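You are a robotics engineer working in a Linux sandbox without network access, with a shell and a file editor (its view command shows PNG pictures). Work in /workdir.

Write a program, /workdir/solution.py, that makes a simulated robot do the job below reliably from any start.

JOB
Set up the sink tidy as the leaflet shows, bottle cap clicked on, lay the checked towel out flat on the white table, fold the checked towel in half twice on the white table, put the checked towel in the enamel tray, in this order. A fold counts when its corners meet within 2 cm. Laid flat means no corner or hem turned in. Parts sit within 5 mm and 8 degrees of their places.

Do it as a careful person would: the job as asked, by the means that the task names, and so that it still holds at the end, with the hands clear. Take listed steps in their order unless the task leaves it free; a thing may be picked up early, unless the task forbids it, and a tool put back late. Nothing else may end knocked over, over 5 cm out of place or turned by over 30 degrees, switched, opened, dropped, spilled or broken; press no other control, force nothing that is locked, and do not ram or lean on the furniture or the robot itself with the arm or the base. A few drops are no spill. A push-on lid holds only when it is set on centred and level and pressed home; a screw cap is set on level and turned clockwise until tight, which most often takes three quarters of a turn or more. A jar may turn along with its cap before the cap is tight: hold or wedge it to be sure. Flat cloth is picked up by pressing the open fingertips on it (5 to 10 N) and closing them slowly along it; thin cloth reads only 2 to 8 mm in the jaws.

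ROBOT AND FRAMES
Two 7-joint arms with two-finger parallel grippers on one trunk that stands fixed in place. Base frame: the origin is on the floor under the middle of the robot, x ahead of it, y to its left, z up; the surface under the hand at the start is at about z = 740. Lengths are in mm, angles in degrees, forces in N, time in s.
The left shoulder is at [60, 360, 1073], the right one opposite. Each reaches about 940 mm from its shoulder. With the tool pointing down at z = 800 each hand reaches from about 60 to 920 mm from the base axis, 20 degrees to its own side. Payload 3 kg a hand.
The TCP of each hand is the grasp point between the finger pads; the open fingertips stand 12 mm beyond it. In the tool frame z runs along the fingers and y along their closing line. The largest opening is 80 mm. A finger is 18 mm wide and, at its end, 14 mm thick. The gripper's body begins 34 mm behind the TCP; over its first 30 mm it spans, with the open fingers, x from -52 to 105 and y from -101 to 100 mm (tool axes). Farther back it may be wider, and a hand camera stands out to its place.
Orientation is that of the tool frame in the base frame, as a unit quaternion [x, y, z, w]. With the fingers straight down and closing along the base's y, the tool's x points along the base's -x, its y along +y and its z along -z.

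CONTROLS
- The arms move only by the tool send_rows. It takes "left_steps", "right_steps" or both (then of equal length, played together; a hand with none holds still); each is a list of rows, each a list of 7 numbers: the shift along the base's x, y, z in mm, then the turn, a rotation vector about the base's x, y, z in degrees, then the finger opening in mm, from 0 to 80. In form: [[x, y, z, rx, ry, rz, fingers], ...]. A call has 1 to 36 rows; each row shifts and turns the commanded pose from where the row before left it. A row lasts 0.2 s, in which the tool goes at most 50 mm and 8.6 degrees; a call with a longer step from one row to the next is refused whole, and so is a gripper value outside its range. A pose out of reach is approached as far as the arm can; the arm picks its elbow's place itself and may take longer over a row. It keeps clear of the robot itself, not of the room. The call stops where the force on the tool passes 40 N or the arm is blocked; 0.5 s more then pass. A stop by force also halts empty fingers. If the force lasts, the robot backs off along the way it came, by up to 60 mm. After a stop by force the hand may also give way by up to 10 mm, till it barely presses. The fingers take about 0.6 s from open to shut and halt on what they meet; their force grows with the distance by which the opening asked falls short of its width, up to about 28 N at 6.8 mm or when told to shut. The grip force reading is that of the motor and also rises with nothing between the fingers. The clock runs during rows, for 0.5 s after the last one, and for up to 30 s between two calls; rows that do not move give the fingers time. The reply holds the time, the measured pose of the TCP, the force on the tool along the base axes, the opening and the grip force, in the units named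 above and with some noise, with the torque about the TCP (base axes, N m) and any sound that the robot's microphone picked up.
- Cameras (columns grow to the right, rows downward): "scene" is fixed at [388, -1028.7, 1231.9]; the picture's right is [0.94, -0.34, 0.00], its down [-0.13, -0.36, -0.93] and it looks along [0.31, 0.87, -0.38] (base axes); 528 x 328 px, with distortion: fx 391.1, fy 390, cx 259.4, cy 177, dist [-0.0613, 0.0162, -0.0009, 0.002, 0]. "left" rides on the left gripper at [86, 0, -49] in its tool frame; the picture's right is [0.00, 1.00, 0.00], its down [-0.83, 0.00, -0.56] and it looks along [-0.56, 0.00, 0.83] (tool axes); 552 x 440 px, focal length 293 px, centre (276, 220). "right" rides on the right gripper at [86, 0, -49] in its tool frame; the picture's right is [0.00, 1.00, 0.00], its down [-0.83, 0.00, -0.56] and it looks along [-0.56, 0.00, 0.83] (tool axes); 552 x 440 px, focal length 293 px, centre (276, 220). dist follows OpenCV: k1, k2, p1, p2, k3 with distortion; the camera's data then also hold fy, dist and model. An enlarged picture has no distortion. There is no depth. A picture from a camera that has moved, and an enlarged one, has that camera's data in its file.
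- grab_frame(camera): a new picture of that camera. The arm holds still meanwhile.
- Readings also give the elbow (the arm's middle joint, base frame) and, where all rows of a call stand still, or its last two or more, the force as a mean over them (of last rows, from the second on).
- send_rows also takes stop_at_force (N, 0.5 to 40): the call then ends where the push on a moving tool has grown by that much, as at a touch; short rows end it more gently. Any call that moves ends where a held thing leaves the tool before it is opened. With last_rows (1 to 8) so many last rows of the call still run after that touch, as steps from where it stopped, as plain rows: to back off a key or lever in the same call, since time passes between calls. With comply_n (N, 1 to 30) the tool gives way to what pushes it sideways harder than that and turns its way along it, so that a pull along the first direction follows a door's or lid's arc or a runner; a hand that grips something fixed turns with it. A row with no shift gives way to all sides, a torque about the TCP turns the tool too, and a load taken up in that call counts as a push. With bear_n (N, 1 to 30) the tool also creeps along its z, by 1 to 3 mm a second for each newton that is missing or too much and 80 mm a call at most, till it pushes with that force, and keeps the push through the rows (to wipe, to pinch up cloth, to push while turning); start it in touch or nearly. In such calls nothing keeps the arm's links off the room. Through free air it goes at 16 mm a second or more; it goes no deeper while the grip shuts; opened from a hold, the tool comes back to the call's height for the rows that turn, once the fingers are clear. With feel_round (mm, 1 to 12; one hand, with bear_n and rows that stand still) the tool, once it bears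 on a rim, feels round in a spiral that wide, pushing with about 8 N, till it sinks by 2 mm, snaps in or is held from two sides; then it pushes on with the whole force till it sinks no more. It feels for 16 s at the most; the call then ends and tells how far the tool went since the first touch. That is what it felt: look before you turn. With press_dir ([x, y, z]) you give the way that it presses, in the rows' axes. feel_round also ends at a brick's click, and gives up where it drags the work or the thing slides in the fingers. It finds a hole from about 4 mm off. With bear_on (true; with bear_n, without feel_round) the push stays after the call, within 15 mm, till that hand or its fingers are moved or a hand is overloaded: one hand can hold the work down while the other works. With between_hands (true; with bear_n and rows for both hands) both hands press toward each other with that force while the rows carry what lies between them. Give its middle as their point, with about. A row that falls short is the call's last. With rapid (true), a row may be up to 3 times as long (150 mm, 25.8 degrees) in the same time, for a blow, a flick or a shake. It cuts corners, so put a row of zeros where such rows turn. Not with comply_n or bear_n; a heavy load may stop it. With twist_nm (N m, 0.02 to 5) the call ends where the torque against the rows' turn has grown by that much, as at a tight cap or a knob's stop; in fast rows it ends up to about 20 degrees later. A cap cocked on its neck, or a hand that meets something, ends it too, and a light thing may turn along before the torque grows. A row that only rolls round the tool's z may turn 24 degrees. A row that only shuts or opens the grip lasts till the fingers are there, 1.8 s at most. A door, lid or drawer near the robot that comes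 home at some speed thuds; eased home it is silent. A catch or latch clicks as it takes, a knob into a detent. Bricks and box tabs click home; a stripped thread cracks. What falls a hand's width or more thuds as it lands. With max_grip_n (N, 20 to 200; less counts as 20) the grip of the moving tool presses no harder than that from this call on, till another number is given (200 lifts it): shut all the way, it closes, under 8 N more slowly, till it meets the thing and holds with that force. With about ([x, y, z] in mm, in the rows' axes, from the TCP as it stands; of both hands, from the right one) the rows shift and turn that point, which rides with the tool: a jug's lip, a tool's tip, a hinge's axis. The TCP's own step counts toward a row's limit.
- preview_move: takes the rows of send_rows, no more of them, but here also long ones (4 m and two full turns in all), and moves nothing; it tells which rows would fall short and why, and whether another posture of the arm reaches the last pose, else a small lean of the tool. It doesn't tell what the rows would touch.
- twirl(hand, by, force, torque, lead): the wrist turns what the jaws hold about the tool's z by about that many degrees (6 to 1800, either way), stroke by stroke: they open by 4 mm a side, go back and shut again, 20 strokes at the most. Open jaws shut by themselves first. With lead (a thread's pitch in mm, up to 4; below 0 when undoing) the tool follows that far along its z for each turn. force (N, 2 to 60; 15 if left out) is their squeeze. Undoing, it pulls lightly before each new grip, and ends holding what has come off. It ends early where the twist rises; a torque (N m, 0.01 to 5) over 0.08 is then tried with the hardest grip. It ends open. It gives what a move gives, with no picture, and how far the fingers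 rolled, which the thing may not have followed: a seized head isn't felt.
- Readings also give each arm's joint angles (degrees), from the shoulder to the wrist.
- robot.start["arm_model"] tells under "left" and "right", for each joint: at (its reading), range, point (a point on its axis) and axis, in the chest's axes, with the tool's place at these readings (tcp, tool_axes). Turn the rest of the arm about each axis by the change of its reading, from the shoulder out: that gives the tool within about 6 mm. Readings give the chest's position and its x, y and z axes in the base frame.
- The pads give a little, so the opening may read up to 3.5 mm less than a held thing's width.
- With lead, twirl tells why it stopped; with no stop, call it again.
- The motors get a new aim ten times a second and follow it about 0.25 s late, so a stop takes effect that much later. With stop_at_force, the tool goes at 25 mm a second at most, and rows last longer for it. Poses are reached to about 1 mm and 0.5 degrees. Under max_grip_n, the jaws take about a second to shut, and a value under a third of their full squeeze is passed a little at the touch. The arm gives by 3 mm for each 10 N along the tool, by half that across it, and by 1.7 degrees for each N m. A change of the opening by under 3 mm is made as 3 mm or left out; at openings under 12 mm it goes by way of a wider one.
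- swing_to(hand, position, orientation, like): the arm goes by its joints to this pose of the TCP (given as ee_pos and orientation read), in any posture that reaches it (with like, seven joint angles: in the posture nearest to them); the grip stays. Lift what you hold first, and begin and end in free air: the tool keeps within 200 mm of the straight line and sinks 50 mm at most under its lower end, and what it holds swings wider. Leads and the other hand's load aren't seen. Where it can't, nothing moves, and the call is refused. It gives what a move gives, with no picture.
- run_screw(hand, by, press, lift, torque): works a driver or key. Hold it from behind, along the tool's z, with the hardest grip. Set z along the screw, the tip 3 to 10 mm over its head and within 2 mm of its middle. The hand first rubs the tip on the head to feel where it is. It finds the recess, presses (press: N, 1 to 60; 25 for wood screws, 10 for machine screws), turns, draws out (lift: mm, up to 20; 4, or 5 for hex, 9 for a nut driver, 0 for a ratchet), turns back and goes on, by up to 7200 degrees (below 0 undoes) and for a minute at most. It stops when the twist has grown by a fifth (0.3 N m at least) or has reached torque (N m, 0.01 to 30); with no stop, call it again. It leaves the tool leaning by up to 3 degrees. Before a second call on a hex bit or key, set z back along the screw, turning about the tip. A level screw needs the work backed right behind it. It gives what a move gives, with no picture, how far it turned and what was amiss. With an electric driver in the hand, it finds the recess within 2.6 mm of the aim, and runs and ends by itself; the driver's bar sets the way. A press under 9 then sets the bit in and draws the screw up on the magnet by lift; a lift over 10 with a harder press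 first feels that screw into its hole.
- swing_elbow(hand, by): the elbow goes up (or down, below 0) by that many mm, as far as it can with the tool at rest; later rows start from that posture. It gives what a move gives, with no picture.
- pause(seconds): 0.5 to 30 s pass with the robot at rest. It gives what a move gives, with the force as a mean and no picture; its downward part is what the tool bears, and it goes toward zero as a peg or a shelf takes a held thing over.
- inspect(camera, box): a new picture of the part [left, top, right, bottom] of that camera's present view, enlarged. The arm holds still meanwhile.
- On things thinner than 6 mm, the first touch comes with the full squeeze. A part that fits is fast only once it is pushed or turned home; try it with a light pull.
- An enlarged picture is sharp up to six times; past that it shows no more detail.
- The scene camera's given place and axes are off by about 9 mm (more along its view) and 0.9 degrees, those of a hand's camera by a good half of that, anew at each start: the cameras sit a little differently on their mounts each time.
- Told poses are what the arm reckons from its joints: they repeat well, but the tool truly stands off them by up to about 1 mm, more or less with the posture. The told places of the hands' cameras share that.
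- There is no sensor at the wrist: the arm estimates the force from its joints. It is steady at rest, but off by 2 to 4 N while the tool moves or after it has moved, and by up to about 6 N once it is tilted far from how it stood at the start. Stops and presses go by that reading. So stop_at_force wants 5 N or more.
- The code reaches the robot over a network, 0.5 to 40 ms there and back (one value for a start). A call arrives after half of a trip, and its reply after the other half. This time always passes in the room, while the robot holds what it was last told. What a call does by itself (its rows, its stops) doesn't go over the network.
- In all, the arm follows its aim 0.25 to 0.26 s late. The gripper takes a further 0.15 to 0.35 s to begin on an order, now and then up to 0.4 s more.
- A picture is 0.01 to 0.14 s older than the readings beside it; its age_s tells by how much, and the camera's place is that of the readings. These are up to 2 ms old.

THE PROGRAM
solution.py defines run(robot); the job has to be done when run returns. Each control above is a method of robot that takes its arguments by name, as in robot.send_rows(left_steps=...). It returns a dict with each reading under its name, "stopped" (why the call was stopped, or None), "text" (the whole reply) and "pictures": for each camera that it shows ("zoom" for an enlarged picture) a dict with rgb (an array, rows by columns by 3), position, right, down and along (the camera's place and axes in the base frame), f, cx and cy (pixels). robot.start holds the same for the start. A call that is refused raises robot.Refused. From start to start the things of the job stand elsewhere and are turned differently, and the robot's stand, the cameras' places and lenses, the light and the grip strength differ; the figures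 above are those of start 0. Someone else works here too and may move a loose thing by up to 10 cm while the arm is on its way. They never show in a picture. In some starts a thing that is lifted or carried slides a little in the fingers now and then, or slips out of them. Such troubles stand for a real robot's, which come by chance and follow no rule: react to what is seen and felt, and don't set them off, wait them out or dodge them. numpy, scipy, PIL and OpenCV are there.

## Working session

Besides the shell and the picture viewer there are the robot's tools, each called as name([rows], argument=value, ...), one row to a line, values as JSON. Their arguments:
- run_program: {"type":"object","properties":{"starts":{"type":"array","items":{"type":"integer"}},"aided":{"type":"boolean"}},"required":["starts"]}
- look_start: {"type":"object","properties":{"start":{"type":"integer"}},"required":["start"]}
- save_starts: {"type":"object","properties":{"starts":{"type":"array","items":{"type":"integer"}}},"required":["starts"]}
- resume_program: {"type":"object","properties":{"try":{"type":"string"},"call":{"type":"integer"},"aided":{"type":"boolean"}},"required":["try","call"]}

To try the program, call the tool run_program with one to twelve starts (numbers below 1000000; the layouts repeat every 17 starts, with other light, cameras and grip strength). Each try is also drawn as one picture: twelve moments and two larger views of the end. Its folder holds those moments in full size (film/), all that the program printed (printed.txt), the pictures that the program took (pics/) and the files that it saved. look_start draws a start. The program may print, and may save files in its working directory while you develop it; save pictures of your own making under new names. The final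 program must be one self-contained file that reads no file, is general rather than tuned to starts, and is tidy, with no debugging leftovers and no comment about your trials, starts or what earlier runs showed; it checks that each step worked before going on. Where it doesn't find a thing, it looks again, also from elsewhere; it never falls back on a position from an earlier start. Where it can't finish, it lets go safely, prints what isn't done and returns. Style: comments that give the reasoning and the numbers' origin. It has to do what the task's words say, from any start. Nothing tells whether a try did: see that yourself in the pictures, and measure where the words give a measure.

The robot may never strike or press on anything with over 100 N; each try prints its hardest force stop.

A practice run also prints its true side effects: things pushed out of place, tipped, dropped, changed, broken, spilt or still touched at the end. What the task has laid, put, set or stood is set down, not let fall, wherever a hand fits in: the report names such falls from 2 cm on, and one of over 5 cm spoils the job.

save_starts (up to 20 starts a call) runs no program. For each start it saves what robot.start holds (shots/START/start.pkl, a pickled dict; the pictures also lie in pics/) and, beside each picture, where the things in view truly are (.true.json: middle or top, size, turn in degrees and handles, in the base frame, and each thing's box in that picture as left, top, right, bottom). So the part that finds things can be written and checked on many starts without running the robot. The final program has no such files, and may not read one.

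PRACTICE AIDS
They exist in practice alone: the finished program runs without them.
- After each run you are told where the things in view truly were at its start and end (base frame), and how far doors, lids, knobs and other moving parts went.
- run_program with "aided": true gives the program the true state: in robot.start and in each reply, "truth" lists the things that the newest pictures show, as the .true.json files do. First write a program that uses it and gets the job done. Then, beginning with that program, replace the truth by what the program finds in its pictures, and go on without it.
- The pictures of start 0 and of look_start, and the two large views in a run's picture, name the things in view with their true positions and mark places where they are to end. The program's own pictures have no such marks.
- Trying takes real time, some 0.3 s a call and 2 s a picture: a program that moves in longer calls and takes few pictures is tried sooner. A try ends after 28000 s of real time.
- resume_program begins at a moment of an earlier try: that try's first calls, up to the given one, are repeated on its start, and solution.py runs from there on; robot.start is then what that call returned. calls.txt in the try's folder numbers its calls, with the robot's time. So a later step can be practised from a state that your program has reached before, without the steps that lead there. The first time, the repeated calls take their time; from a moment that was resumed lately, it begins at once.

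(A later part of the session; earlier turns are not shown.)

```bash
cd /workdir && cat dev/pk.py; cat src/z_dbg.py; ls runs/065_start84 | head -50; ls runs/065_start84/pics | tail -20; cat src/c4_cloth.py
```

```text
import sys,glob,pickle,cv2,numpy as np,os
# usage: pk.py cols scale glob...
cols=int(sys.argv[1]); sc=float(sys.argv[2]); ims=[]
for g in sys.argv[3:]:
  for f in sorted(glob.glob(g)):
    im=pickle.load(open(f,'rb'))['pic']['rgb'][:,:,::-1] if f.endswith('pkl') else cv2.imread(f)
    c=np.zeros((440,552,3),np.uint8); h,w=min(440,im.shape[0]),min(552,im.shape[1]); c[:h,:w]=im[:h,:w]
    c=cv2.resize(c,None,fx=sc,fy=sc,interpolation=cv2.INTER_AREA if sc<1 else cv2.INTER_CUBIC)
    cv2.putText(c,f.split('/')[1][4:]+' '+os.path.basename(f)[:-4],(5,14),0,0.45,(0,255,255),1); ims.append(c)
while len(ims)%cols: ims.append(ims[0]*0)
cv2.imwrite('tmp/a.png',np.vstack([np.hstack(ims[i:i+cols]) for i in range(0,len(ims),cols)]))
import pickle
NAMES = {'tidy': 'sink tidy', 'sponge': 'dish sponge', 'cup': 'brush cup', 'brush': 'pot brush', 'bottle': 'soap bottle', 'cap': 'bottle cap', 'tray': 'enamel tray', 'leaflet': 'sink tidy leaflet'}
def log(*a):
    with open('log.txt', 'a') as f: print(*a, file=f)
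class Dbg:
    n = 0
TRUTH = {}; W = {}
import sys
def caller(skip=('look', 'orbit', 'overview', 'far_views', 'keep', 'report', 'caller', '<listcomp>', '<genexpr>')):
    fr = sys._getframe(1)
    while fr.f_code.co_name in skip: fr = fr.f_back
    n = fr.f_locals.get('name')
    return fr.f_code.co_name + ('_' + n if isinstance(n, str) else '')
def keep(rig, picture, name=None):
    Dbg.n += 1
    truth(rig); name = name or caller()
    pickle.dump({'pic': picture, 'truth': rig.state.get('truth'), 'state': {k: v for k, v in rig.state.items() if k not in ('pictures', 'arm_model')}}, open(f'{Dbg.n:03d}_{name}.pkl', 'wb'))
def snap(rig, cam, name='snap'):
    keep(rig, rig.call('grab_frame', camera=cam)['pictures'][cam], name)
def truth(rig):
    TRUTH.update({t['name']: t for t in rig.state.get('truth') or []})
    for k, n in NAMES.items():
        if n in TRUTH:
            t = TRUTH[n]; p = np.array([*t['centre'][:2], t['foot_top_z'][0], t['yaw'], 0, 0], float)
            if k == 'leaflet': p[:2] -= 96 * heading(p[3] + 90)
            W[k] = p
    return TRUTH
def tw(rig, tag=''):
    t = truth(rig).get('checked towel')
    if not t: log(f"  [{rig.state['time_s']:.0f}] {tag}"); return None
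    c = np.array(t['own_corners'])
    log(f"  [{rig.state['time_s']:.0f}] towel {tag}", c.round().astype(int).tolist(), t['top_z'], t['lies_open'], 'sides', sides(c), 'spread', spread4(c), 'w', rig.width('left'), rig.width('right'))
    return c
def sides(t): return [round(np.linalg.norm(t[i] - t[i - 1])) for i in (1, 2, 3, 0)]
def spread4(t): return round(max(np.linalg.norm(a - b) for a in t for b in t))
def T(self, tag, cam='left'):
    if TRUTH: snap(self.rig, cam, tag); tw(self.rig, tag)
def report(self):
    tag = caller(); t = tw(self.rig, tag); c = self.cloth
    if c.area: log('   cloth', c.area, c.checks, c.whole, c.size.round(), round(c.turn), [c.corner(*s).astype(int).tolist() for s in ((-1, -1), (1, -1), (1, 1), (-1, 1))])
    if t is None: return
    if tag == 'fold_first': print('F1', (t[1] - t[0])[:2].astype(int), (t[2] - t[3])[:2].astype(int), end='; ')
    if tag in ('fold_second', 'load', 'put_in_tray', 'even_out'): print(tag[-4:], spread4(t), (t - t[1])[[0, 2, 3], :2].astype(int).tolist(), end='; ')
def rel(self, tag):
    if 'checked towel' in TRUTH:
        t = np.array(TRUTH['checked towel']['own_corners']); log('   rel', tag, (t - t[1])[2:].astype(int).tolist())
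def tray_truth(self):
    if 'tray' in W: log('   tray', W['tray'].round().tolist(), self.room.things['tray'].round().tolist())
def say(rig, tag, hands=HANDS):
    log(f"[{rig.state['time_s']:.0f}] {tag}:", '; '.join(f"{h[0]} p={rig.measured(h)[:3].round(1).tolist()} F={rig.force(h).tolist()} w={rig.width(h)}" for h in hands))
def errors(room, *names):
    log('   err', *[f"{n} {np.r_[(to_base(p, middle_of(n))[:2] - (TRUTH[NAMES[n]]['centre'][:2] if n != 'leaflet' else W[n][:2])), wrap(p[3] - W[n][3], 0, 180 if n == 'tray' else 360) if n not in ('cup', 'cap', 'brush') else 0].round(1).tolist()}" + (f" rest {p[4:]} true {TRUTH[NAMES[n]]['tilt']}" if p[4:].any() or TRUTH[NAMES[n]]['tilt'] > 5 else '') for n, p in room.things.items() if n in W and (not names or n in names)])
def seated(rig, name):
    if name not in W: return ''
    return 'true', (to_own(W['tidy'], W[name][:3]) - SEATS[name]).round(1).tolist(), round(wrap(W[name][3] - W['tidy'][3])), TRUTH[NAMES[name]]['tilt']
001_survey.pkl
002_survey.pkl
003_survey.pkl
004_survey.pkl
005_survey.pkl
006_survey.pkl
007_survey.pkl
008_survey.pkl
009_calibrate_tidy.pkl
010_calibrate_tidy.pkl
011_calibrate_tidy.pkl
012_calibrate_tidy.pkl
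013_calibrate_tray.pkl
014_calibrate_tray.pkl
015_calibrate_tray.pkl
016_calibrate_tray.pkl
017_put_sponge.pkl
018_put_sponge.pkl
019_is_seated_sponge.pkl
020_is_seated_sponge.pkl
021_is_seated_sponge.pkl
022_is_seated_sponge.pkl
023_put_cup.pkl
024_put_cup.pkl
025_is_seated_cup.pkl
026_put_brush.pkl
027_put_brush.pkl
028_is_seated_brush.pkl
029_read_label.pkl
030_read_label.pkl
031_read_label.pkl
032_read_label.pkl
033_put_bottle.pkl
034_put_bottle.pkl
035_is_seated_bottle.pkl
036_read_label.pkl
037_read_label.pkl
038_put_cap.pkl
039_put_cap.pkl
040_is_seated_cap.pkl
041_seen.pkl
042_seen.pkl
043_run.pkl
044_draw_out.pkl
045_spread.pkl
046_smooth.pkl
047_smooth.pkl
048_fold_first.pkl
049_right_end.pkl
050_right_end.pkl
245_right.json
245_right.png
264_left.json
264_left.png
266_left.json
266_left.png
274_left.json
274_left.png
287_left.json
287_left.png
296_left.json
296_left.png
305_left.json
305_left.png
308_left.json
308_left.png
315_left.json
315_left.png
318_left.json
318_left.png
# ---- Seeing the towel ----

class Cloth:
    """The towel as it lies at about that height over the table, as a map with one cell for each mm. It tells the
    outline, the size along and across its sides, how many checks show, and whether all of it was in the picture."""
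    ORIGIN, SHAPE = np.array([150, -450]), (900, 1250)
    REPEAT = 41  # of the pattern

    def __init__(self, view, height=2):
        plan = np.indices(self.SHAPE) + self.ORIGIN[:, None, None]
        pixels = view.project(np.dstack([*plan, np.full(self.SHAPE, TABLE + height)]))
        self.seen = sample(view.free, pixels) > 0.99
        self.redness = redness = sample(view.colour('red'), pixels) * self.seen
        # Glare pales the red, so the checks are told from the stripes by the deepest red around them.
        red = (redness > np.maximum(0.05, 0.5 * cv2.dilate(redness, np.ones((41, 41), np.uint8)).clip(0, 0.4)))
        red = cv2.morphologyEx(red.astype(np.uint8), cv2.MORPH_OPEN, np.ones((3, 3), np.uint8))
        # The pale stripes between the red checks are 12 mm wide.
        whole = cv2.morphologyEx(red | (redness > 0.12), cv2.MORPH_CLOSE, np.ones((19, 19), np.uint8))
        outlines = cv2.findContours(whole, cv2.RETR_EXTERNAL, cv2.CHAIN_APPROX_NONE)[0]
        self.mask = np.zeros(self.SHAPE, np.uint8)
        self.area = 0
        if outlines:
            outline = max(outlines, key=cv2.contourArea)
            cv2.fillPoly(self.mask, [outline], 1)
            self.area = int(self.mask.sum())
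            self.outline = (outline[:, 0, ::-1] + self.ORIGIN).astype(float)
            self.middle = np.array(ndimage.center_of_mass(self.mask)) + self.ORIGIN
            areas = cv2.connectedComponentsWithStats(red & self.mask)[2][:, cv2.CC_STAT_AREA]
            usual = np.median(areas[areas > 300])  # a whole check seems 25 to 29 mm square, depending on the light
            self.checks = np.count_nonzero(np.abs(areas / usual - 1) < 0.22)
            self.whole = self.seen[cv2.dilate(self.mask, np.ones((7, 7), np.uint8)) > 0].all()
            self.turn = wrap(-cv2.minAreaRect(outline)[2], 0, 90)
            self.ahead, self.left = heading(self.turn), heading(self.turn + 90)
            self.size = np.ptp(self.outline @ np.c_[self.ahead, self.left], axis=0)

    def corner(self, ahead, left):
        """The corner on the far (1) or near (-1), and the left (1) or right (-1) side."""
        return self.outline[np.argmax(self.outline @ (ahead * self.ahead + left * self.left))]

    def side_from(self, corner, roughly):
        """The direction of the side that runs from a corner roughly that way."""
        away = self.outline - corner
        ring = away[np.abs(np.linalg.norm(away, axis=1) - 65) < 2]
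        return unit(ring[np.argmax(ring @ roughly)]) if len(ring) else roughly

    def cells(self, points):
        cells = np.clip(np.round(points - self.ORIGIN).astype(int), 0, np.subtract(self.SHAPE, 1))
        return cells[..., 0], cells[..., 1]

    def edge(self, near, outward):
        """How far the cloth reaches beyond a point near its edge (below 0: it ends before the point)."""
        steps = np.arange(-70, 70)
        on = self.mask[self.cells(near + np.outer(steps, outward))] > 0
        return steps[on][-1] if on.any() else steps[0]

    def spot_along(self, near, outward, opening, inset=10):
        """Where fingers that close along the edge stand with both tips on the cloth."""
        along = np.array([-outward[1], outward[0]])
        reach = min(self.edge(near + side * (opening / 2 + 2) * along, outward) for side in (-1, 0, 1))
        return near + (reach - inset) * outward

    def stripes_from(self, ahead, left):
        """Where the top layer's pattern begins, counted along the hem from the outline at a corner. It is read from
        one repeat that lies far enough in to be on the top layer."""
        outward = left * self.left
        lanes = self.corner(ahead, left) - np.outer(np.arange(5, 45), ahead * self.ahead)
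        lanes += np.median([self.edge(lane, outward) for lane in lanes]) * outward
        steps = 30 + np.arange(self.REPEAT)
        wave = self.redness[self.cells(lanes[:, None] - np.outer(steps, outward))].mean(axis=0)
        return np.angle(wave @ np.exp(2j * np.pi * steps / self.REPEAT)) / (2 * np.pi) * self.REPEAT
```

```bash
cd /workdir && ls runs/065_start84/*.pkl | tail -14; ls runs/065_start83/*.pkl | tail -14; ls runs/065_start80/*.pkl | tail -16
```

```text
runs/065_start84/046_smooth.pkl
runs/065_start84/047_smooth.pkl
runs/065_start84/048_fold_first.pkl
runs/065_start84/049_right_end.pkl
runs/065_start84/050_right_end.pkl
runs/065_start84/051_fold_second.pkl
runs/065_start84/052_seen.pkl
runs/065_start84/053_seen.pkl
runs/065_start84/054_load.pkl
runs/065_start84/055_even_out.pkl
runs/065_start84/056_even_out.pkl
runs/065_start84/057_seen.pkl
runs/065_start84/058_seen.pkl
runs/065_start84/059_put_in_tray.pkl
runs/065_start83/048_smooth.pkl
runs/065_start83/049_smooth.pkl
runs/065_start83/050_fold_first.pkl
runs/065_start83/051_right_end.pkl
runs/065_start83/052_right_end.pkl
runs/065_start83/053_fold_second.pkl
runs/065_start83/054_even_out.pkl
runs/065_start83/055_seen.pkl
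runs/065_start83/056_seen.pkl
runs/065_start83/057_load.pkl
runs/065_start83/058_even_out.pkl
runs/065_start83/059_seen.pkl
runs/065_start83/060_seen.pkl
runs/065_start83/061_put_in_tray.pkl
runs/065_start80/045_spread.pkl
runs/065_start80/046_smooth.pkl
runs/065_start80/047_smooth.pkl
runs/065_start80/048_smooth.pkl
runs/065_start80/049_fold_first.pkl
runs/065_start80/050_right_end.pkl
runs/065_start80/051_right_end.pkl
runs/065_start80/052_fold_second.pkl
runs/065_start80/053_even_out.pkl
runs/065_start80/054_seen.pkl
runs/065_start80/055_seen.pkl
runs/065_start80/056_load.pkl
runs/065_start80/057_even_out.pkl
runs/065_start80/058_seen.pkl
runs/065_start80/059_seen.pkl
runs/065_start80/060_put_in_tray.pkl
```

```bash
cd /workdir && python3 dev/pk.py 3 1 'runs/065_start84/051*' 'runs/065_start84/05[456]*' 'runs/065_start83/05[3478]*' 'runs/065_start80/05[23]*' 'runs/065_start80/05[67]*'
```

```text
(no output)
```

View /workdir/tmp/a.png

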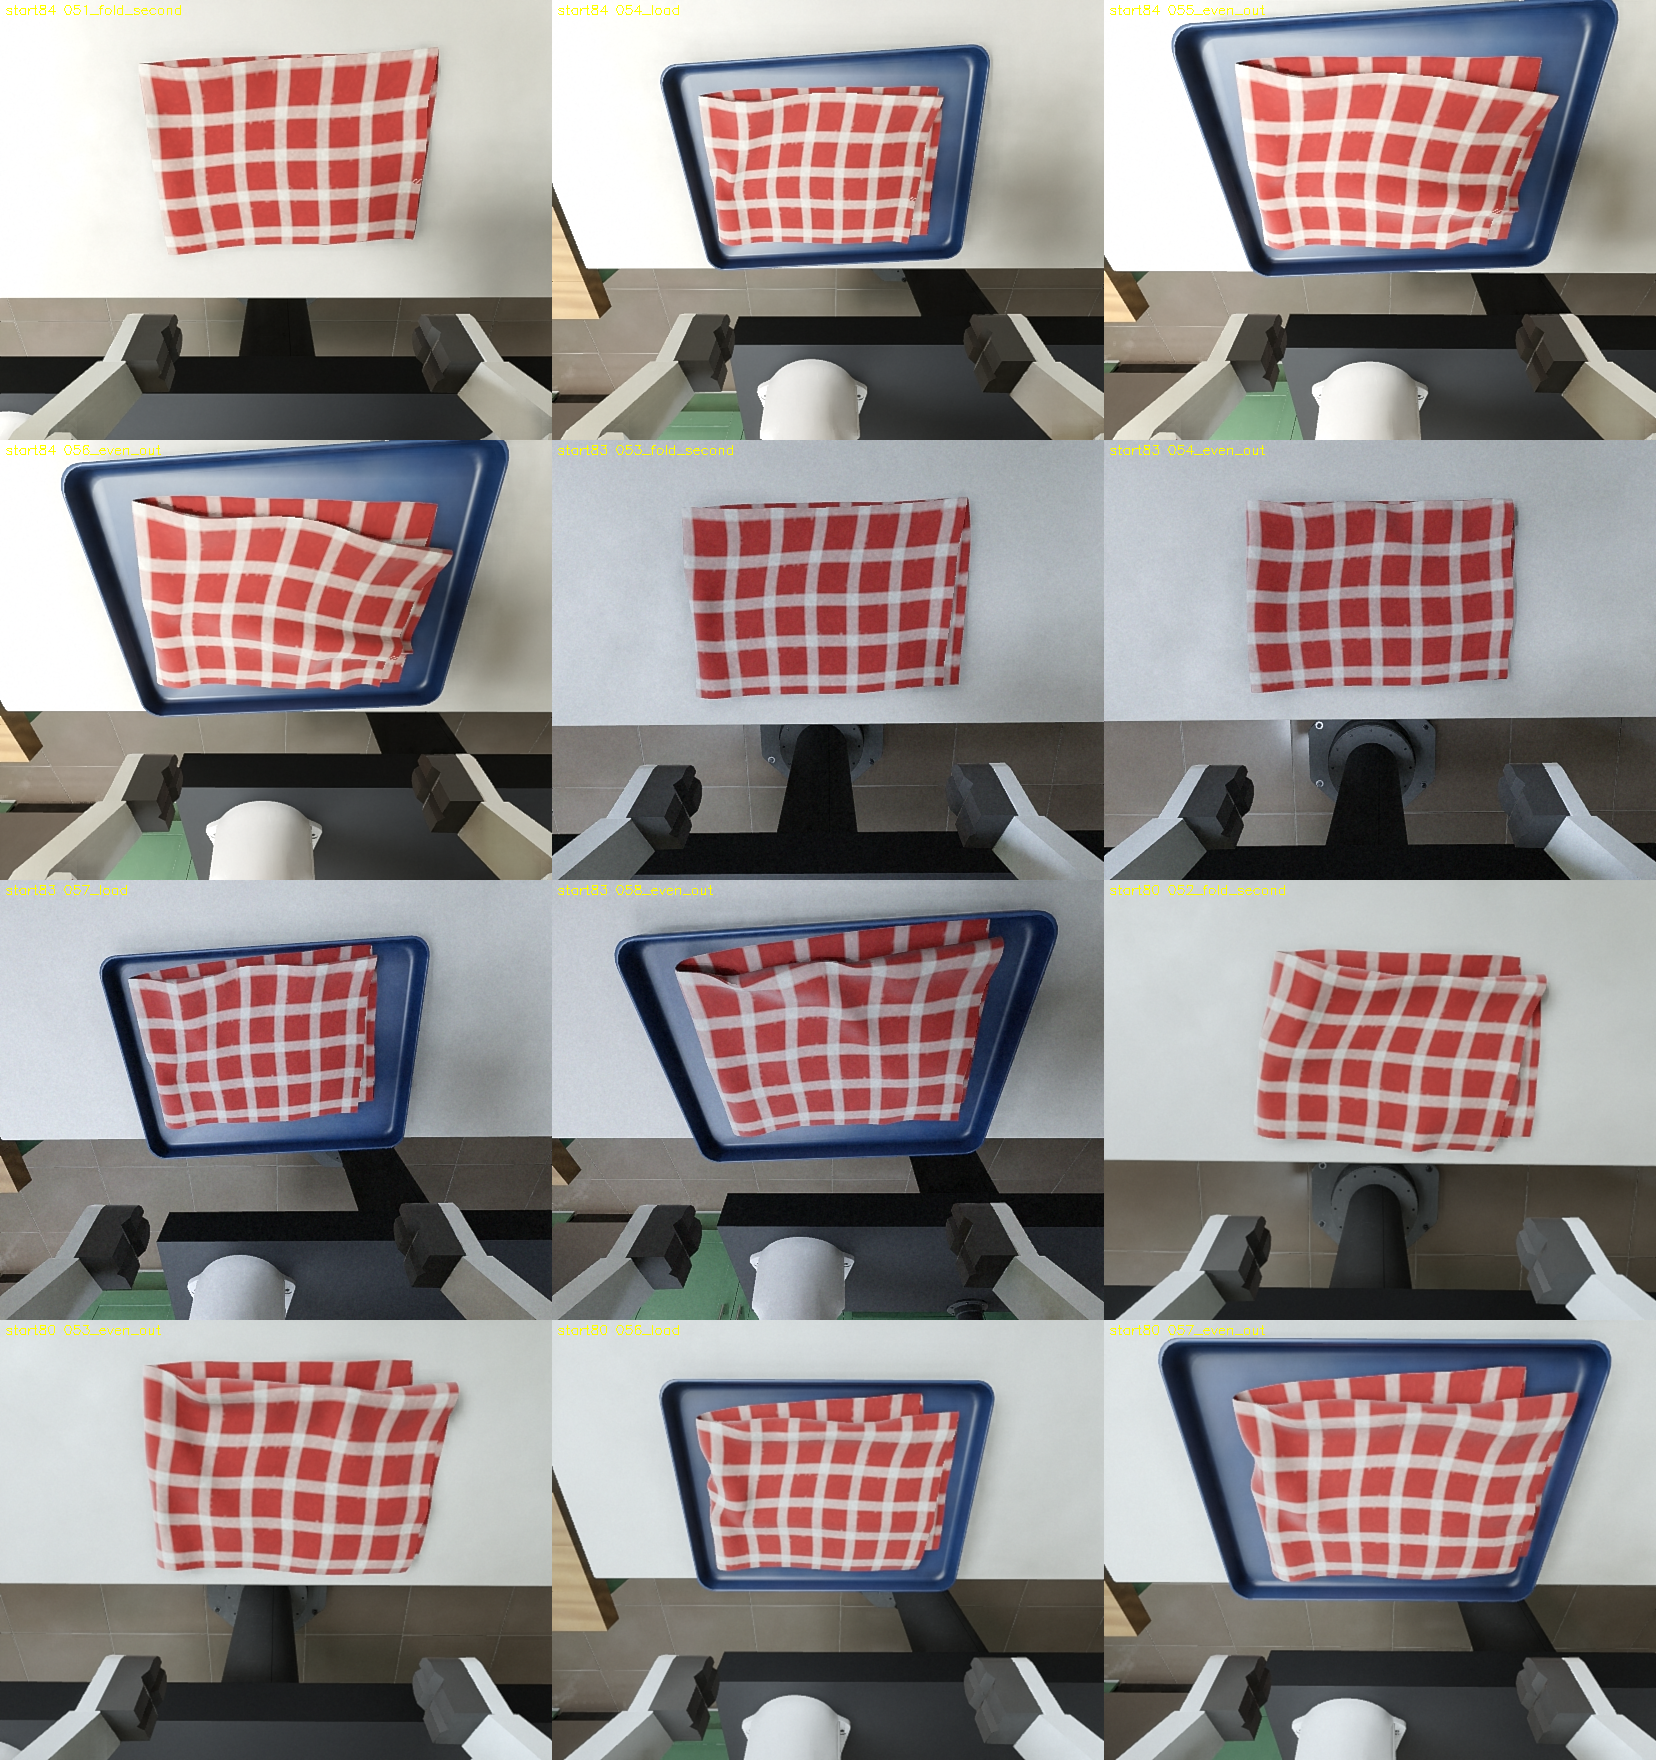

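```bash
cd /workdir && ls -lt dev | head -70; cat dev/mk.sh; for f in ld v tp info055; do echo "--- $f"; cat dev/$f.py | cut -c1-200; done
```

```text
total 496
-rw-r--r-- 1 agent agent   706 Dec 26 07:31 lag3.py
-rw-r--r-- 1 agent agent   794 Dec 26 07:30 fl3.py
-rw-r--r-- 1 agent agent  1444 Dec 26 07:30 fl2.py
-rw-r--r-- 1 agent agent   859 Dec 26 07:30 fl.py
-rw-r--r-- 1 agent agent  1167 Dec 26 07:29 lag2.py
-rw-r--r-- 1 agent agent  1307 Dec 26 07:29 lag.py
-rw-r--r-- 1 agent agent  1848 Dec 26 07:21 tp.py
-rw-r--r-- 1 agent agent  1817 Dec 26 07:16 ng.py
-rw-r--r-- 1 agent agent  1689 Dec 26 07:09 v.py
-rw-r--r-- 1 agent agent    17 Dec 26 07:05 w.py
-rw-r--r-- 1 agent agent  3111 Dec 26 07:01 ld.py
-rw-r--r-- 1 agent agent  1132 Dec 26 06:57 s2.py
-rw-r--r-- 1 agent agent 12449 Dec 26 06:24 info055.py
-rw-r--r-- 1 agent agent  1382 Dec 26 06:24 rs.py
-rw-r--r-- 1 agent agent   852 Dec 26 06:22 s1.py
-rw-r--r-- 1 agent agent   357 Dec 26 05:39 e56.py
-rw-r--r-- 1 agent agent   323 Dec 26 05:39 release.py
-rw-r--r-- 1 agent agent 14430 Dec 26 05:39 e55.py
-rw-r--r-- 1 agent agent  1036 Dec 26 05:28 x12.py
-rw-r--r-- 1 agent agent   605 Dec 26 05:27 x11.py
-rw-r--r-- 1 agent agent  1073 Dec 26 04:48 x6.py
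-rw-r--r-- 1 agent agent  1426 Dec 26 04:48 undef.py
-rw-r--r-- 1 agent agent  1576 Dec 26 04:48 drop.py
-rw-r--r-- 1 agent agent   849 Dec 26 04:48 x10.py
-rw-r--r-- 1 agent agent  1387 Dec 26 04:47 x9.py
-rw-r--r-- 1 agent agent  1042 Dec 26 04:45 x8.py
-rw-r--r-- 1 agent agent  2012 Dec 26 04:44 x7.py
-rw-r--r-- 1 agent agent  1268 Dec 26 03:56 x5.py
-rw-r--r-- 1 agent agent   879 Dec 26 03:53 x4.py
-rw-r--r-- 1 agent agent   917 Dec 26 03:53 x3.py
-rw-r--r-- 1 agent agent   553 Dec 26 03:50 x2.py
-rw-r--r-- 1 agent agent   664 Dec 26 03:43 x1.py
-rw-r--r-- 1 agent agent  1282 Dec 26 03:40 w3.py
-rw-r--r-- 1 agent agent   773 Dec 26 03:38 w2.py
-rw-r--r-- 1 agent agent  1068 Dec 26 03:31 w1.py
-rw-r--r-- 1 agent agent   606 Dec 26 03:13 v2.py
-rw-r--r-- 1 agent agent   733 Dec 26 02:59 v1.py
-rw-r--r-- 1 agent agent   600 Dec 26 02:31 u4.py
-rw-r--r-- 1 agent agent  3944 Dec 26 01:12 u3.py
-rw-r--r-- 1 agent agent   265 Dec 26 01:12 ed.py
-rw-r--r-- 1 agent agent   727 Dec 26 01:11 cl2.py
-rw-r--r-- 1 agent agent  1329 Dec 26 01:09 cl.py
-rw-r--r-- 1 agent agent  5455 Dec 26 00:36 u2.py
-rw-r--r-- 1 agent agent   599 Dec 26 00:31 crop.py
-rw-r--r-- 1 agent agent   679 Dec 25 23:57 sim0.py
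-rw-r--r-- 1 agent agent  2289 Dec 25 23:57 u1.py
-rwxr-xr-x 1 agent agent   162 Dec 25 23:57 mk.sh
-rw-r--r-- 1 agent agent   977 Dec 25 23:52 t1.py
-rw-r--r-- 1 agent agent   125 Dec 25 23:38 o3r.py
-rw-r--r-- 1 agent agent  1925 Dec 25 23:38 o3.py
-rw-r--r-- 1 agent agent   180 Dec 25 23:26 o2r.py
-rw-r--r-- 1 agent agent  4018 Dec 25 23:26 o2.py
-rw-r--r-- 1 agent agent  2643 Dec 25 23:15 o1.py
-rw-r--r-- 1 agent agent  2073 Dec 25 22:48 lay2.py
-rw-r--r-- 1 agent agent  2008 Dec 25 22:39 n1.py
-rw-r--r-- 1 agent agent  1496 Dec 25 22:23 n2.py
-rw-r--r-- 1 agent agent  5478 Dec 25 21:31 m1.py
-rw-r--r-- 1 agent agent  9313 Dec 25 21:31 m0.py
-rw-r--r-- 1 agent agent  2053 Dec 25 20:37 q1.py
-rw-r--r-- 1 agent agent 10205 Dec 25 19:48 k4.py
-rw-r--r-- 1 agent agent   867 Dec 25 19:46 pm.py
-rw-r--r-- 1 agent agent  1291 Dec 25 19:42 p2.py
-rw-r--r-- 1 agent agent  7812 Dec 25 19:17 k3.py
-rw-r--r-- 1 agent agent   113 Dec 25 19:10 r.py
-rw-r--r-- 1 agent agent  4054 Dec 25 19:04 k2.py
-rw-r--r-- 1 agent agent  6182 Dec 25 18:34 k1.py
-rw-r--r-- 1 agent agent  5033 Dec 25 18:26 k0.py
-rw-r--r-- 1 agent agent 14279 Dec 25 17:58 h3.py
-rw-r--r-- 1 agent agent 13206 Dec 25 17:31 h2.py
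#!/bin/bash
cd /workdir; F=""; for a in "$@"; do F="$F dev/$a.py"; done; cat src/[a-y]*.py src/z_dbg.py $F > solution.py; python3 -m py_compile solution.py; date
--- ld
# resume harness for loading
def resumed(robot):
    room = Room(robot); rig = room.rig; t = rig.state['time_s']
    s, stage = min(((s, k) for s in INFO for k in range(4)), key=lambda p: abs(INFO[p[0]]['joints'][p[1]] - t))
    info = INFO[s]; TRUTH.update(info['truth']); truth(rig)
    room.things = {k: v.copy() for k, v in W.items()}; room.front = TRUTH['white table']['top'][0] - 365
    room.mount = {h: np.array(info[h]) for h in HANDS}
    return room, Towel(room), s, stage
def corners(): return np.array(TRUTH['checked towel']['own_corners'])
def cross_load(self, inset, opening, force):
    rig = self.rig; start, ahead, left = self.packet; tray = self.room.things['tray']
    length = 250 + self.cloth.edge(start + 250 * left, left)
    at = lambda xy, z, step: {'left': leaned('left', pose(xy, z, bearing(left) - 180)), 'step': step}
    hold = self.cloth.spot_along(start + length * left, left, opening, inset)
    spot = {'left': at(hold, stacked(0), 0)['left']}
    self.hover(spot, opening); self.bear(spot, force, 4)
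    rig.jaws(['left'], 0, max_grip_n=20); w = [rig.width('left')]; T(self, 'shut')
    rig.move(at(hold + 5 * left, 790, 10), max_grip_n=200); w.append(rig.width('left')); T(self, 'lifted')
    end = tray[:2] + (length / 2 - inset + 12) * left
    self.carry(at(hold + 25 * left, 806, 10), at(end - 60 * left, 806, 16), at(end, 776, 10)); w.append(rig.width('left'))
    rig.jaws(['left'], 30)
    self.rise(['left'], (*(12 * left), 4))
    self.overview(tray[:2], (270, 360), 5)
    return w
def run(robot):
    room, towel, s, stage = resumed(robot); rig = room.rig
    T(towel, 'before'); 
    c = corners(); b = c - c[1]
    towel.overview(c[1, :2] + [88, 128], (230, 320), 4); c = corners(); b = c - c[1]; cl = towel.cloth
    towel.packet = (cl.corner(-1, -1) + 84 * cl.ahead, cl.ahead, cl.left)
    w = cross_load(towel, *V)
    c = corners(); a = c - c[1]
    print(s, V, w, 'before', spread4(b), 'after', spread4(a), 'shift', (a - b)[[0, 2, 3]].astype(int).tolist())
V = (7, 40, 9)
def line_load(self, inner, opening, force, roll, lane=0, layers=2):
    rig = self.rig; start, ahead, left = self.packet; tray = self.room.things['tray']
    start = start + lane * ahead
    length = 250 + self.cloth.edge(start + 250 * left, left)
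    at = lambda xy, z, step: {'left': leaned('left', pose(xy, z, bearing(ahead))), 'step': step}
    hold = start + (length - inner) * left
    spot = {'left': at(hold + opening / 2 * left, stacked(0), 0)['left'] - np.r_[np.zeros(5), roll]}
    self.hover(spot, opening); self.bear(spot, force, layers)
    rig.jaws_one_sided('left', 0, -left, 6); w = [rig.width('left')]; T(self, 'shut')
    rig.move(at(hold + 5 * left, 790, 10)); w.append(rig.width('left')); T(self, 'lifted')
    end = tray[:2] + lane * ahead + (length / 2 - inner + 10) * left
    self.carry(at(hold + 25 * left, 806, 10))
    self.carry(at(end - 60 * left, 806, 16), at(end, 776, 10)); w.append(rig.width('left'))
    rig.jaws(['left'], 30)
    self.rise(['left'], (*(12 * left), 4))
    self.overview(tray[:2], (270, 360), 5)
    return w
cross_load = line_load
--- v
def lane_load(self, inner, opening, lane, force=8):
    rig = self.rig; start, ahead, left = self.packet; tray = self.room.things['tray']
    at = lambda xy, z, step: {'left': leaned('left', pose(xy, z, bearing(ahead))), 'step': step}
    w = []
    for more in (0, 2, 4, 6):
        s0 = start + lane * ahead
        length = 250 + self.cloth.edge(s0 + 250 * left, left)
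        hold = s0 + (length - inner - more) * left
        spot = {'left': at(hold + (opening + more) / 2 * left, stacked(0), 0)['left'] - np.r_[np.zeros(5), 2]}
        self.hover(spot, opening + more) if not more else rig.jaws(['left'], opening + more)
        self.bear(spot, force, 2)
        rig.jaws_one_sided('left', 0, -left, 6); w.append(rig.width('left'))
        rig.move(at(hold + 5 * left, 790, 10)); w.append(rig.width('left'))
        if self.holds(['left']): break
    end = tray[:2] + 0.3 * lane * ahead + (length / 2 - inner + 10) * left
    self.carry(at(hold + 25 * left, 806, 10), at((hold + end) / 2, 806, 16))
    self.carry(at(end - 60 * left, 806, 16), at(end, 776, 10)); w.append(rig.width('left'))
    rig.jaws(['left'], 30)
    self.rise(['left'], (*(12 * left), 4))
    self.overview(tray[:2], (270, 360), 5)
    return w
def run(robot):
    room, towel, s, stage = resumed(robot); rig = room.rig
    T(towel, 'before'); c = corners()
    towel.overview(c[1, :2] + [88, 128], (230, 320), 4); cl = towel.cloth
    towel.packet = (cl.corner(-1, -1) + 84 * cl.ahead, cl.ahead, cl.left)
    c = corners(); b = c - c[1]
    w = lane_load(towel, *V)
    c = corners(); a = c - c[1]
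    print(s, V, w, 'before', spread4(b), 'after', spread4(a), 'shift', (a - b)[[0, 2, 3]].astype(int).tolist())
--- tp
def tug(self, inset, lane, opening, force, way, up, floor=3):
    """cross pinch of the top layer near its corner, drawn toward the open end"""
    rig = self.rig; cl = self.cloth; ahead, left = cl.ahead, cl.left
    c = corners(); b = c - c[1]
    xy = c[2, :2] + lane * ahead + inset * left
    at = lambda xy, z, step: {'left': leaned('left', pose(xy, z, bearing(left) - 180)), 'step': step}
    spot = {'left': at(xy, 760, 0)['left']}
    rig.grip['left'] = float(opening)
    if rig.aim['left'][2] > 850: self.hover(spot, opening)
    self.bear(spot, force, 4 + floor); z = rig.aim['left'][2]; T(self, 'borne')
    rig.jaws(['left'], 0, max_grip_n=20); w = [rig.width('left')]; T(self, 'shut')
    rig.move(at(xy, z + up, 4)); w.append(rig.width('left'))
    rig.move(at(xy - way * left, z + up, 4)); w.append(rig.width('left'))
    rig.move(at(xy - way * left, z - 1, 4))
    rig.call('send_rows', left_steps=[[0.0] * 6 + [float(o)] for o in np.linspace(6, opening + 8, 9)], max_grip_n=200); rig.grip['left'] = opening + 8.0
    rig.shift(['left'], (0, 0, 30), 10); T(self, 'opened')
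    c = corners(); a = c - c[1]
    print('tug', w, z, 'before', spread4(b), b[[0, 2, 3]].astype(int).tolist(), 'after', spread4(a), a[[0, 2, 3]].astype(int).tolist())
def run(robot):
    room, towel, s, stage = resumed(robot); rig = room.rig
    T(towel, 'before'); c = corners()
    towel.overview(c[1, :2] + [88, 128], (230, 320), 4); cl = towel.cloth
    towel.packet = (cl.corner(-1, -1) + 84 * cl.ahead, cl.ahead, cl.left)
    c = corners(); b = c - c[1]
    w = lane_load(towel, 18, 32, 0)
    c = corners(); a = c - c[1]
    print(s, w, 'before', spread4(b), 'after', spread4(a), 'shift', (a - b)[[0, 2, 3]].astype(int).tolist())
    for v in TUGS:
        tug(towel, *v)
TUGS = [(13, 48, 58, 4, 17, 8), (13, 48, 52, 4, 1, 8), (20, 44, 52, 6, 1, 8)]
--- info055
INFO = {66: {'left': [-3.1, 2.4, 1.1, 0.3, -0.3, -0.3], 'right': [-4.0, 2.3, 3.1, -0.1, -0.6, -0.1], 'truth': {'sink tidy': {'centre': [461.0, -420.0, 756.0], 'foot_top_z': [740.0, 772.0], 'yaw': -55.
```

```bash
cd /workdir && cat dev/s1.py; python3 dev/s1.py 2>&1 | tail -70; for s in $(seq 77 88); do echo "$s: $(cat runs/065_start$s/printed.txt | tr '\n' ' ' | cut -c1-420)"; done
```

```text
import glob,re,ast,numpy as np,sys
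for d in sorted(glob.glob('runs/0[3-9]*_start*')):
    if d[5:8] < (sys.argv[1] if len(sys.argv)>1 else '030'): continue
    try: L=open(d+'/log.txt').read().split('\n')
    except: continue
    idx=[i for i,l in enumerate(L) if 'tube' in l]
    if not idx: continue
    def cor(l):
        m=re.search(r'(\[\[.*?\]\])',l); return np.array(ast.literal_eval(m.group(1))) if m else None
    b=[cor(l) for l in L[:idx[0]] if 'towel' in l and cor(l) is not None]
    a=[cor(l) for l in L[idx[-1]:] if 'towel' in l and cor(l) is not None]
    if not a or not b: continue
    b=b[-1]; a=a[0]
    info=[l.strip() for l in L[idx[0]-1:idx[-1]+3] if re.search('tube|dragged|bear',l)]
    rb=(b-b[1])[[0,2,3]]; ra=(a-a[1])[[0,2,3]]
    print(d[5:],'dy',(ra-rb)[:,1].tolist(),'dx',(ra-rb)[:,0].tolist(),'|',' '.join(info)[:110])
043_start7 dy [0, -5, -9] dx [0, -7, -6] | bear 6 [[5.5, 7.3], [8.1, 7.3]] [753.0, 755.7] [260] towel tube [[423, -93, 743], [420, -88, 741], [455, 32, 7
053_start41 dy [0, 72, 61] dx [0, 7, 2] | tube 16 7.0 bear 8 [[5.8], [8.0]] [751.9] tube 22 3.8 dragged 1.8
053_start42 dy [1, 10, 2] dx [2, 4, 4] | bear 8 [[2.1], [5.3], [8.3]] [750.8] tube 16 5.6 dragged 2.0
053_start43 dy [0, 10, 3] dx [1, 8, 8] | tube 16 5.6 dragged 2.0
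053_start44 dy [1, 3, 4] dx [2, 3, 1] | bear 8 [[4.3], [6.7]] [751.9] tube 16 6.4 dragged 2.8
053_start45 dy [2, 4, 4] dx [1, 9, 6] | bear 8 [[7.1]] [753.0] tube 16 2.2 dragged 2.2
053_start46 dy [0, 2, -1] dx [1, 2, 3] | bear 8 [[4.8], [7.6]] [751.9] tube 16 4.5 dragged 1.9
053_start50 dy [-1, 7, 7] dx [3, 6, 3] | bear 8 [[3.2], [5.2], [7.9]] [750.8] tube 16 6.7 dragged 4.7
053_start51 dy [0, 8, -1] dx [2, 1, 3] | bear 8 [[8.3]] [753.0] tube 16 7.4 dragged 2.1
053_start52 dy [0, 5, -1] dx [1, 4, 5] | bear 8 [[4.4], [5.4], [7.5]] [750.8] tube 16 7.0 dragged 2.2
055_start66 dy [-1, 0, -1] dx [3, 4, 5] | bear 8 [[5.3], [7.3]] [751.9] tube 16 6.3 dragged 2.1
055_start67 dy [0, 3, 0] dx [2, 5, 4] | bear 8 [[5.6], [8.2]] [751.9] tube 16 4.2 dragged 2.1
055_start68 dy [-1, 18, 4] dx [1, -5, 3] | bear 8 [[7.9]] [753.0] tube 16 8.8 dragged 2.8
055_start69 dy [0, 2, 5] dx [2, 8, 4] | bear 8 [[4.6], [6.8]] [751.9] tube 16 6.3 dragged 2.3
055_start70 dy [1, 2, 1] dx [1, 1, 0] | bear 8 [[4.9], [6.8]] [751.9] tube 16 6.0 dragged 5.5
055_start71 dy [1, 8, 5] dx [2, 2, 3] | bear 8 [[6.1]] [753.0] tube 16 3.3 dragged 3.3
055_start72 dy [0, 8, 7] dx [1, 3, 0] | bear 8 [[4.0], [4.1], [7.7]] [750.8] tube 16 7.0 dragged 3.8
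055_start73 dy [1, 6, 5] dx [2, 3, 1] | bear 8 [[3.5], [5.7], [8.1]] [750.8] tube 16 3.9 dragged 3.5
055_start74 dy [0, 8, 0] dx [2, 6, 4] | bear 8 [[3.6], [5.6], [8.3]] [750.8] tube 16 7.8 dragged 2.2
055_start75 dy [0, 21, 2] dx [0, -7, 4] | bear 8 [[6.0]] [753.0] tube 16 9.0 dragged 2.0
055_start76 dy [1, 15, 3] dx [2, 3, 5] | bear 8 [[3.0], [4.8], [7.0]] [750.8] tube 16 7.8 bear 8 [[0.1], [2.4], [5.5], [10.1]] [749.7] tube 22 5.4 drag
065_start77 dy [0, 8, 0] dx [2, 3, 2] | tube 16 2.0 dragged 2.0
065_start78 dy [-3, 10, -3] dx [2, -3, 2] | bear 8 [[3.9], [6.1]] [751.9] tube 16 8.1 dragged 1.9
065_start79 dy [3, 17, 3] dx [0, 0, 1] | bear 8 [[5.9], [8.8]] [751.9] tube 16 6.5 dragged 2.3
065_start80 dy [4, 14, -1] dx [0, -9, -1] | bear 8 [[3.3], [5.8], [8.4]] [750.8] tube 16 6.1 dragged 2.0
065_start81 dy [2, 16, 4] dx [0, -4, 0] | bear 8 [[7.0]] [753.0] tube 16 3.8 dragged 3.6
065_start82 dy [-1, 7, 0] dx [2, 5, 6] | bear 8 [[5.8], [7.3]] [751.9] tube 16 7.3 dragged 2.2
065_start83 dy [3, 26, 9] dx [0, -15, 1] | bear 8 [[3.7], [8.6]] [751.9] tube 16 2.3 dragged 2.2
065_start84 dy [-1, 19, 0] dx [2, -9, 3] | bear 8 [[6.0]] [753.0] tube 16 7.3 dragged 2.2
065_start85 dy [-1, 2, -2] dx [1, 4, 3] | bear 8 [[4.6], [8.2]] [751.9] tube 16 6.6 dragged 2.2
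065_start86 dy [0, 11, 3] dx [1, 2, 2] | bear 8 [[3.3], [5.9], [6.2]] [750.8] tube 16 6.6 dragged 2.2
065_start87 dy [0, 1, 3] dx [1, 3, 1] | bear 8 [[3.8], [6.8]] [751.9] tube 16 4.7 dragged 2.2
065_start88 dy [3, 18, 9] dx [0, -2, 3] | bear 8 [[6.2]] [753.0] tube 16 0.0 bear 8 [[6.6]] [753.0] tube 18 4.3 bear 8 [[4.1], [6.2]] [751.9] tube 21 8.
77: [([-1.0, -1.1, 0.0], 0, 0), ([-0.1, -0.6, 0.0], 31, 0), ([0.3, 0.3, 0.0], 164, 0), ([-0.4, -0.7, 0.0], 2, 0), ([-0.4, -0.7, 1.0], 107, 0)] F1 [-2  5] [2 7]; w 3.4 cond 10 [[2, -5], [0, -5], [-1, -10]]; load 14 [[4, -5], [3, 3], [1, -10]]; tray 15 [[6, 3], [-2, 4], [10, -1]]; 
78: [([-1.1, -1.1, 0.0], 0, 0), ([0.7, 0.6, 0.0], 38, 0), ([-1.0, -0.9, 0.0], 106, 0), ([0.8, -1.3, 0.0], 3, 0), ([0.8, -1.3, 1.0], 7, 0)] F1 [-2  4] [5 3]; w 5.9 cond 10 [[2, -4], [1, 4], [-1, 0]]; load 22 [[4, -7], [-2, 14], [1, -3]]; _out 8 [[4, -7], [1, -1], [2, -4]]; tray 8 [[-6, -4], [0, 0], [-3, -2]]; 
79: [([2.0, 0.0, 0.0], 0, 0), ([1.0, 0.0, 0.0], -40, 0), ([-0.0, -1.0, 0.0], -141, 0), ([1.0, -0.0, 0.0], -2, 0), ([1.0, -0.0, 1.0], -135, 0)] F1 [-2  4] [2 6]; w 3.4 cond 8 [[2, -4], [4, -4], [1, -2]]; load 16 [[2, -1], [4, 13], [2, 1]]; _out 14 [[4, -3], [11, 7], [4, 0]]; tray 14 [[-1, -4], [11, -6], [2, -2]]; 
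80: [([-0.9, 0.8, 0.0], -1, 0), ([0.0, 1.0, 0.0], -44, 0), ([0.4, 1.9, 0.0], 161, 0), ([-0.5, -0.9, 0.0], -2, 0), ([-0.5, -0.9, 1.0], -92, 0)] F1 [-2  3] [3 5]; w 5.8 cond 40 [[2, -4], [-14, 16], [2, -21]]; _out 27 [[2, -4], [-18, -17], [2, -27]]; load 38 [[2, 0], [-27, -3], [1, -28]]; _out 30 [[1, -1], [-22, -14], [1, -30]]; tray 31 [[-2, -2], [-21, 17], [-29, -10]]; 
81: [([1.5, -0.0, -0.0], 0, 0), ([0.8, -0.4, -0.0], 165, 0), ([0.9, 1.6, -0.0], -104, 0), ([-1.0, 0.3, -0.0], -2, 0), ([-1.0, 0.3, 1.0], -35, 0)] F1 [3 7] [9 5]; w 4.4 cond 16 [[-4, -5], [0, 10], [0, -4]]; _out 6 [[-3, -5], [0, -1], [0, -4]]; load 18 [[-3, -3], [-4, 15], [0, 0]]; _out 7 [[-3, -3], [-2, 3], [0, -1]]; tray 7 [[-3, 2], [3, 3], [0, 0]]; 
82: [([-0.3, 0.0, 0.0], 0, 0), ([0.5, -0.4, 0.0], 156, 0), ([-1.5, -0.4, 0.0], -5, 0), ([-0.4, -1.7, 0.0], -1, 0), ([-0.4, -1.7, 1.0], 173, 0)] F1 [-1  2] [2 4]; w 14.8 cond 14 [[1, -2], [-6, -5], [-4, -13]]; load 15 [[3, -3], [-1, 2], [2, -13]]; _out 15 [[2, -3], [-1, -3], [1, -14]]; tray 15 [[-3, -3], [-3, 1], [-14, -2]]; 
83: [([-0.8, 1.2, 0.0], 0, 0), ([-0.5, -0.3, 0.0], -18, 0), ([0.1, 0.5, 0.0], 115, 0), ([-1.1, 0.4, 0.0], -4, 0), ([-1.1, 0.4, 1.0], 107, 0)] F1 [-2  5] [1 5]; w 3.9 cond 16 [[2, -5], [2, 9], [2, -7]]; _out 11 [[2, -6], [3, -8], [1, -9]]; load 26 [[2, -3], [-12, 18], [2, 0]]; _out 24 [[2, -2], [-10, 8], [2, 0]]; tray 23 [[2, 2], [-8, -9], [0, 2]]; 
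84: [([-2.0, 0.0, 0.0], 0, 0), ([-0.1, 0.5, 0.0], -14, 0), ([-0.8, -0.2, 0.0], 100, 0), ([0.4, 1.1, 0.0], 2, 0), ([0.4, 1.1, 1.0], -164, 0)] F1 [0 5] [1 6]; w 4.6 cond 15 [[0, -5], [3, 2], [1, -4]]; load 30 [[2, -6], [-6, 21], [4, -4]]; _out 27 [[2, -7], [-2, 18], [3, -4]]; _out 25 [[2, -7], [1, 17], [7, -2]]; tray 25 [[7, 0], [-16, 5], [4, 7]]; 
85: [([0.4, -0.2, 0.0], 0, 0), ([-0.5, -1.1, 0.0], 77, 0), ([-0.1, 0.3, 0.0], -32, 0), ([-1.1, -0.0, 0.0], 1, 0), ([-1.1, -0.0, 1.0], -15, 0)] F1 [-1  2] [2 7]; w 6.1 cond 11 [[2, -2], [-5, 2], [-2, -4]]; load 10 [[3, -3], [-1, 4], [1, -6]]; tray 10 [[-2, -4], [4, 1], [-5, -2]]; 
86: [([1.2, 1.8, 0.0], 0, 0), ([-0.0, -0.0, 0.0], 13, 0), ([0.7, 2.9, 0.0], 149, 0), ([0.3, 0.0, 0.0], 1, 0), ([0.3, 0.0, 1.0], 11, 0)] F1 [-2  3] [3 5]; w 16.7 cond 16 [[2, -4], [-5, -6], [-4, -14]]; load 16 [[3, -4], [-3, 5], [-2, -11]]; _out 12 [[4, -5], [1, -6], [-2, -11]]; tray 12 [[-4, -4], [-5, -2], [-11, 0]]; 
87: [([-1.7, 2.0, 0.0], 0, 0), ([0.3, -0.7, 0.0], 156, 0), ([-0.7, -0.7, 0.0], -77, 0), ([0.3, -0.3, 0.0], 0, 0), ([0.3, -0.3, 1.0], -89, 0)] F1 [-3  5] [3 6]; w 3.2 cond 7 [[4, -6], [5, -1], [3, -6]]; load 9 [[5, -6], [8, 0], [4, -3]]; tray 9 [[-5, -6], [1, -8], [-3, -5]]; 
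88: [([-1.0, -1.0, 0.0], 0, 0), ([0.0, 0.0, 0.0], -17, 0), ([0.0, 1.0, 0.0], 5, 0), ([-1.0, 1.0, 0.0], 1, 0), ([-1.0, 1.0, 1.0], 169, 0)] F1 [-2  6] [2 5]; w 3.8 cond 14 [[2, -7], [5, 4], [1, -3]]; load 26 [[2, -4], [3, 22], [4, 6]]; _out 16 [[2, -5], [8, 9], [3, 5]]; tray 16 [[6, 2], [-8, 9], [-5, 3]]; 
```

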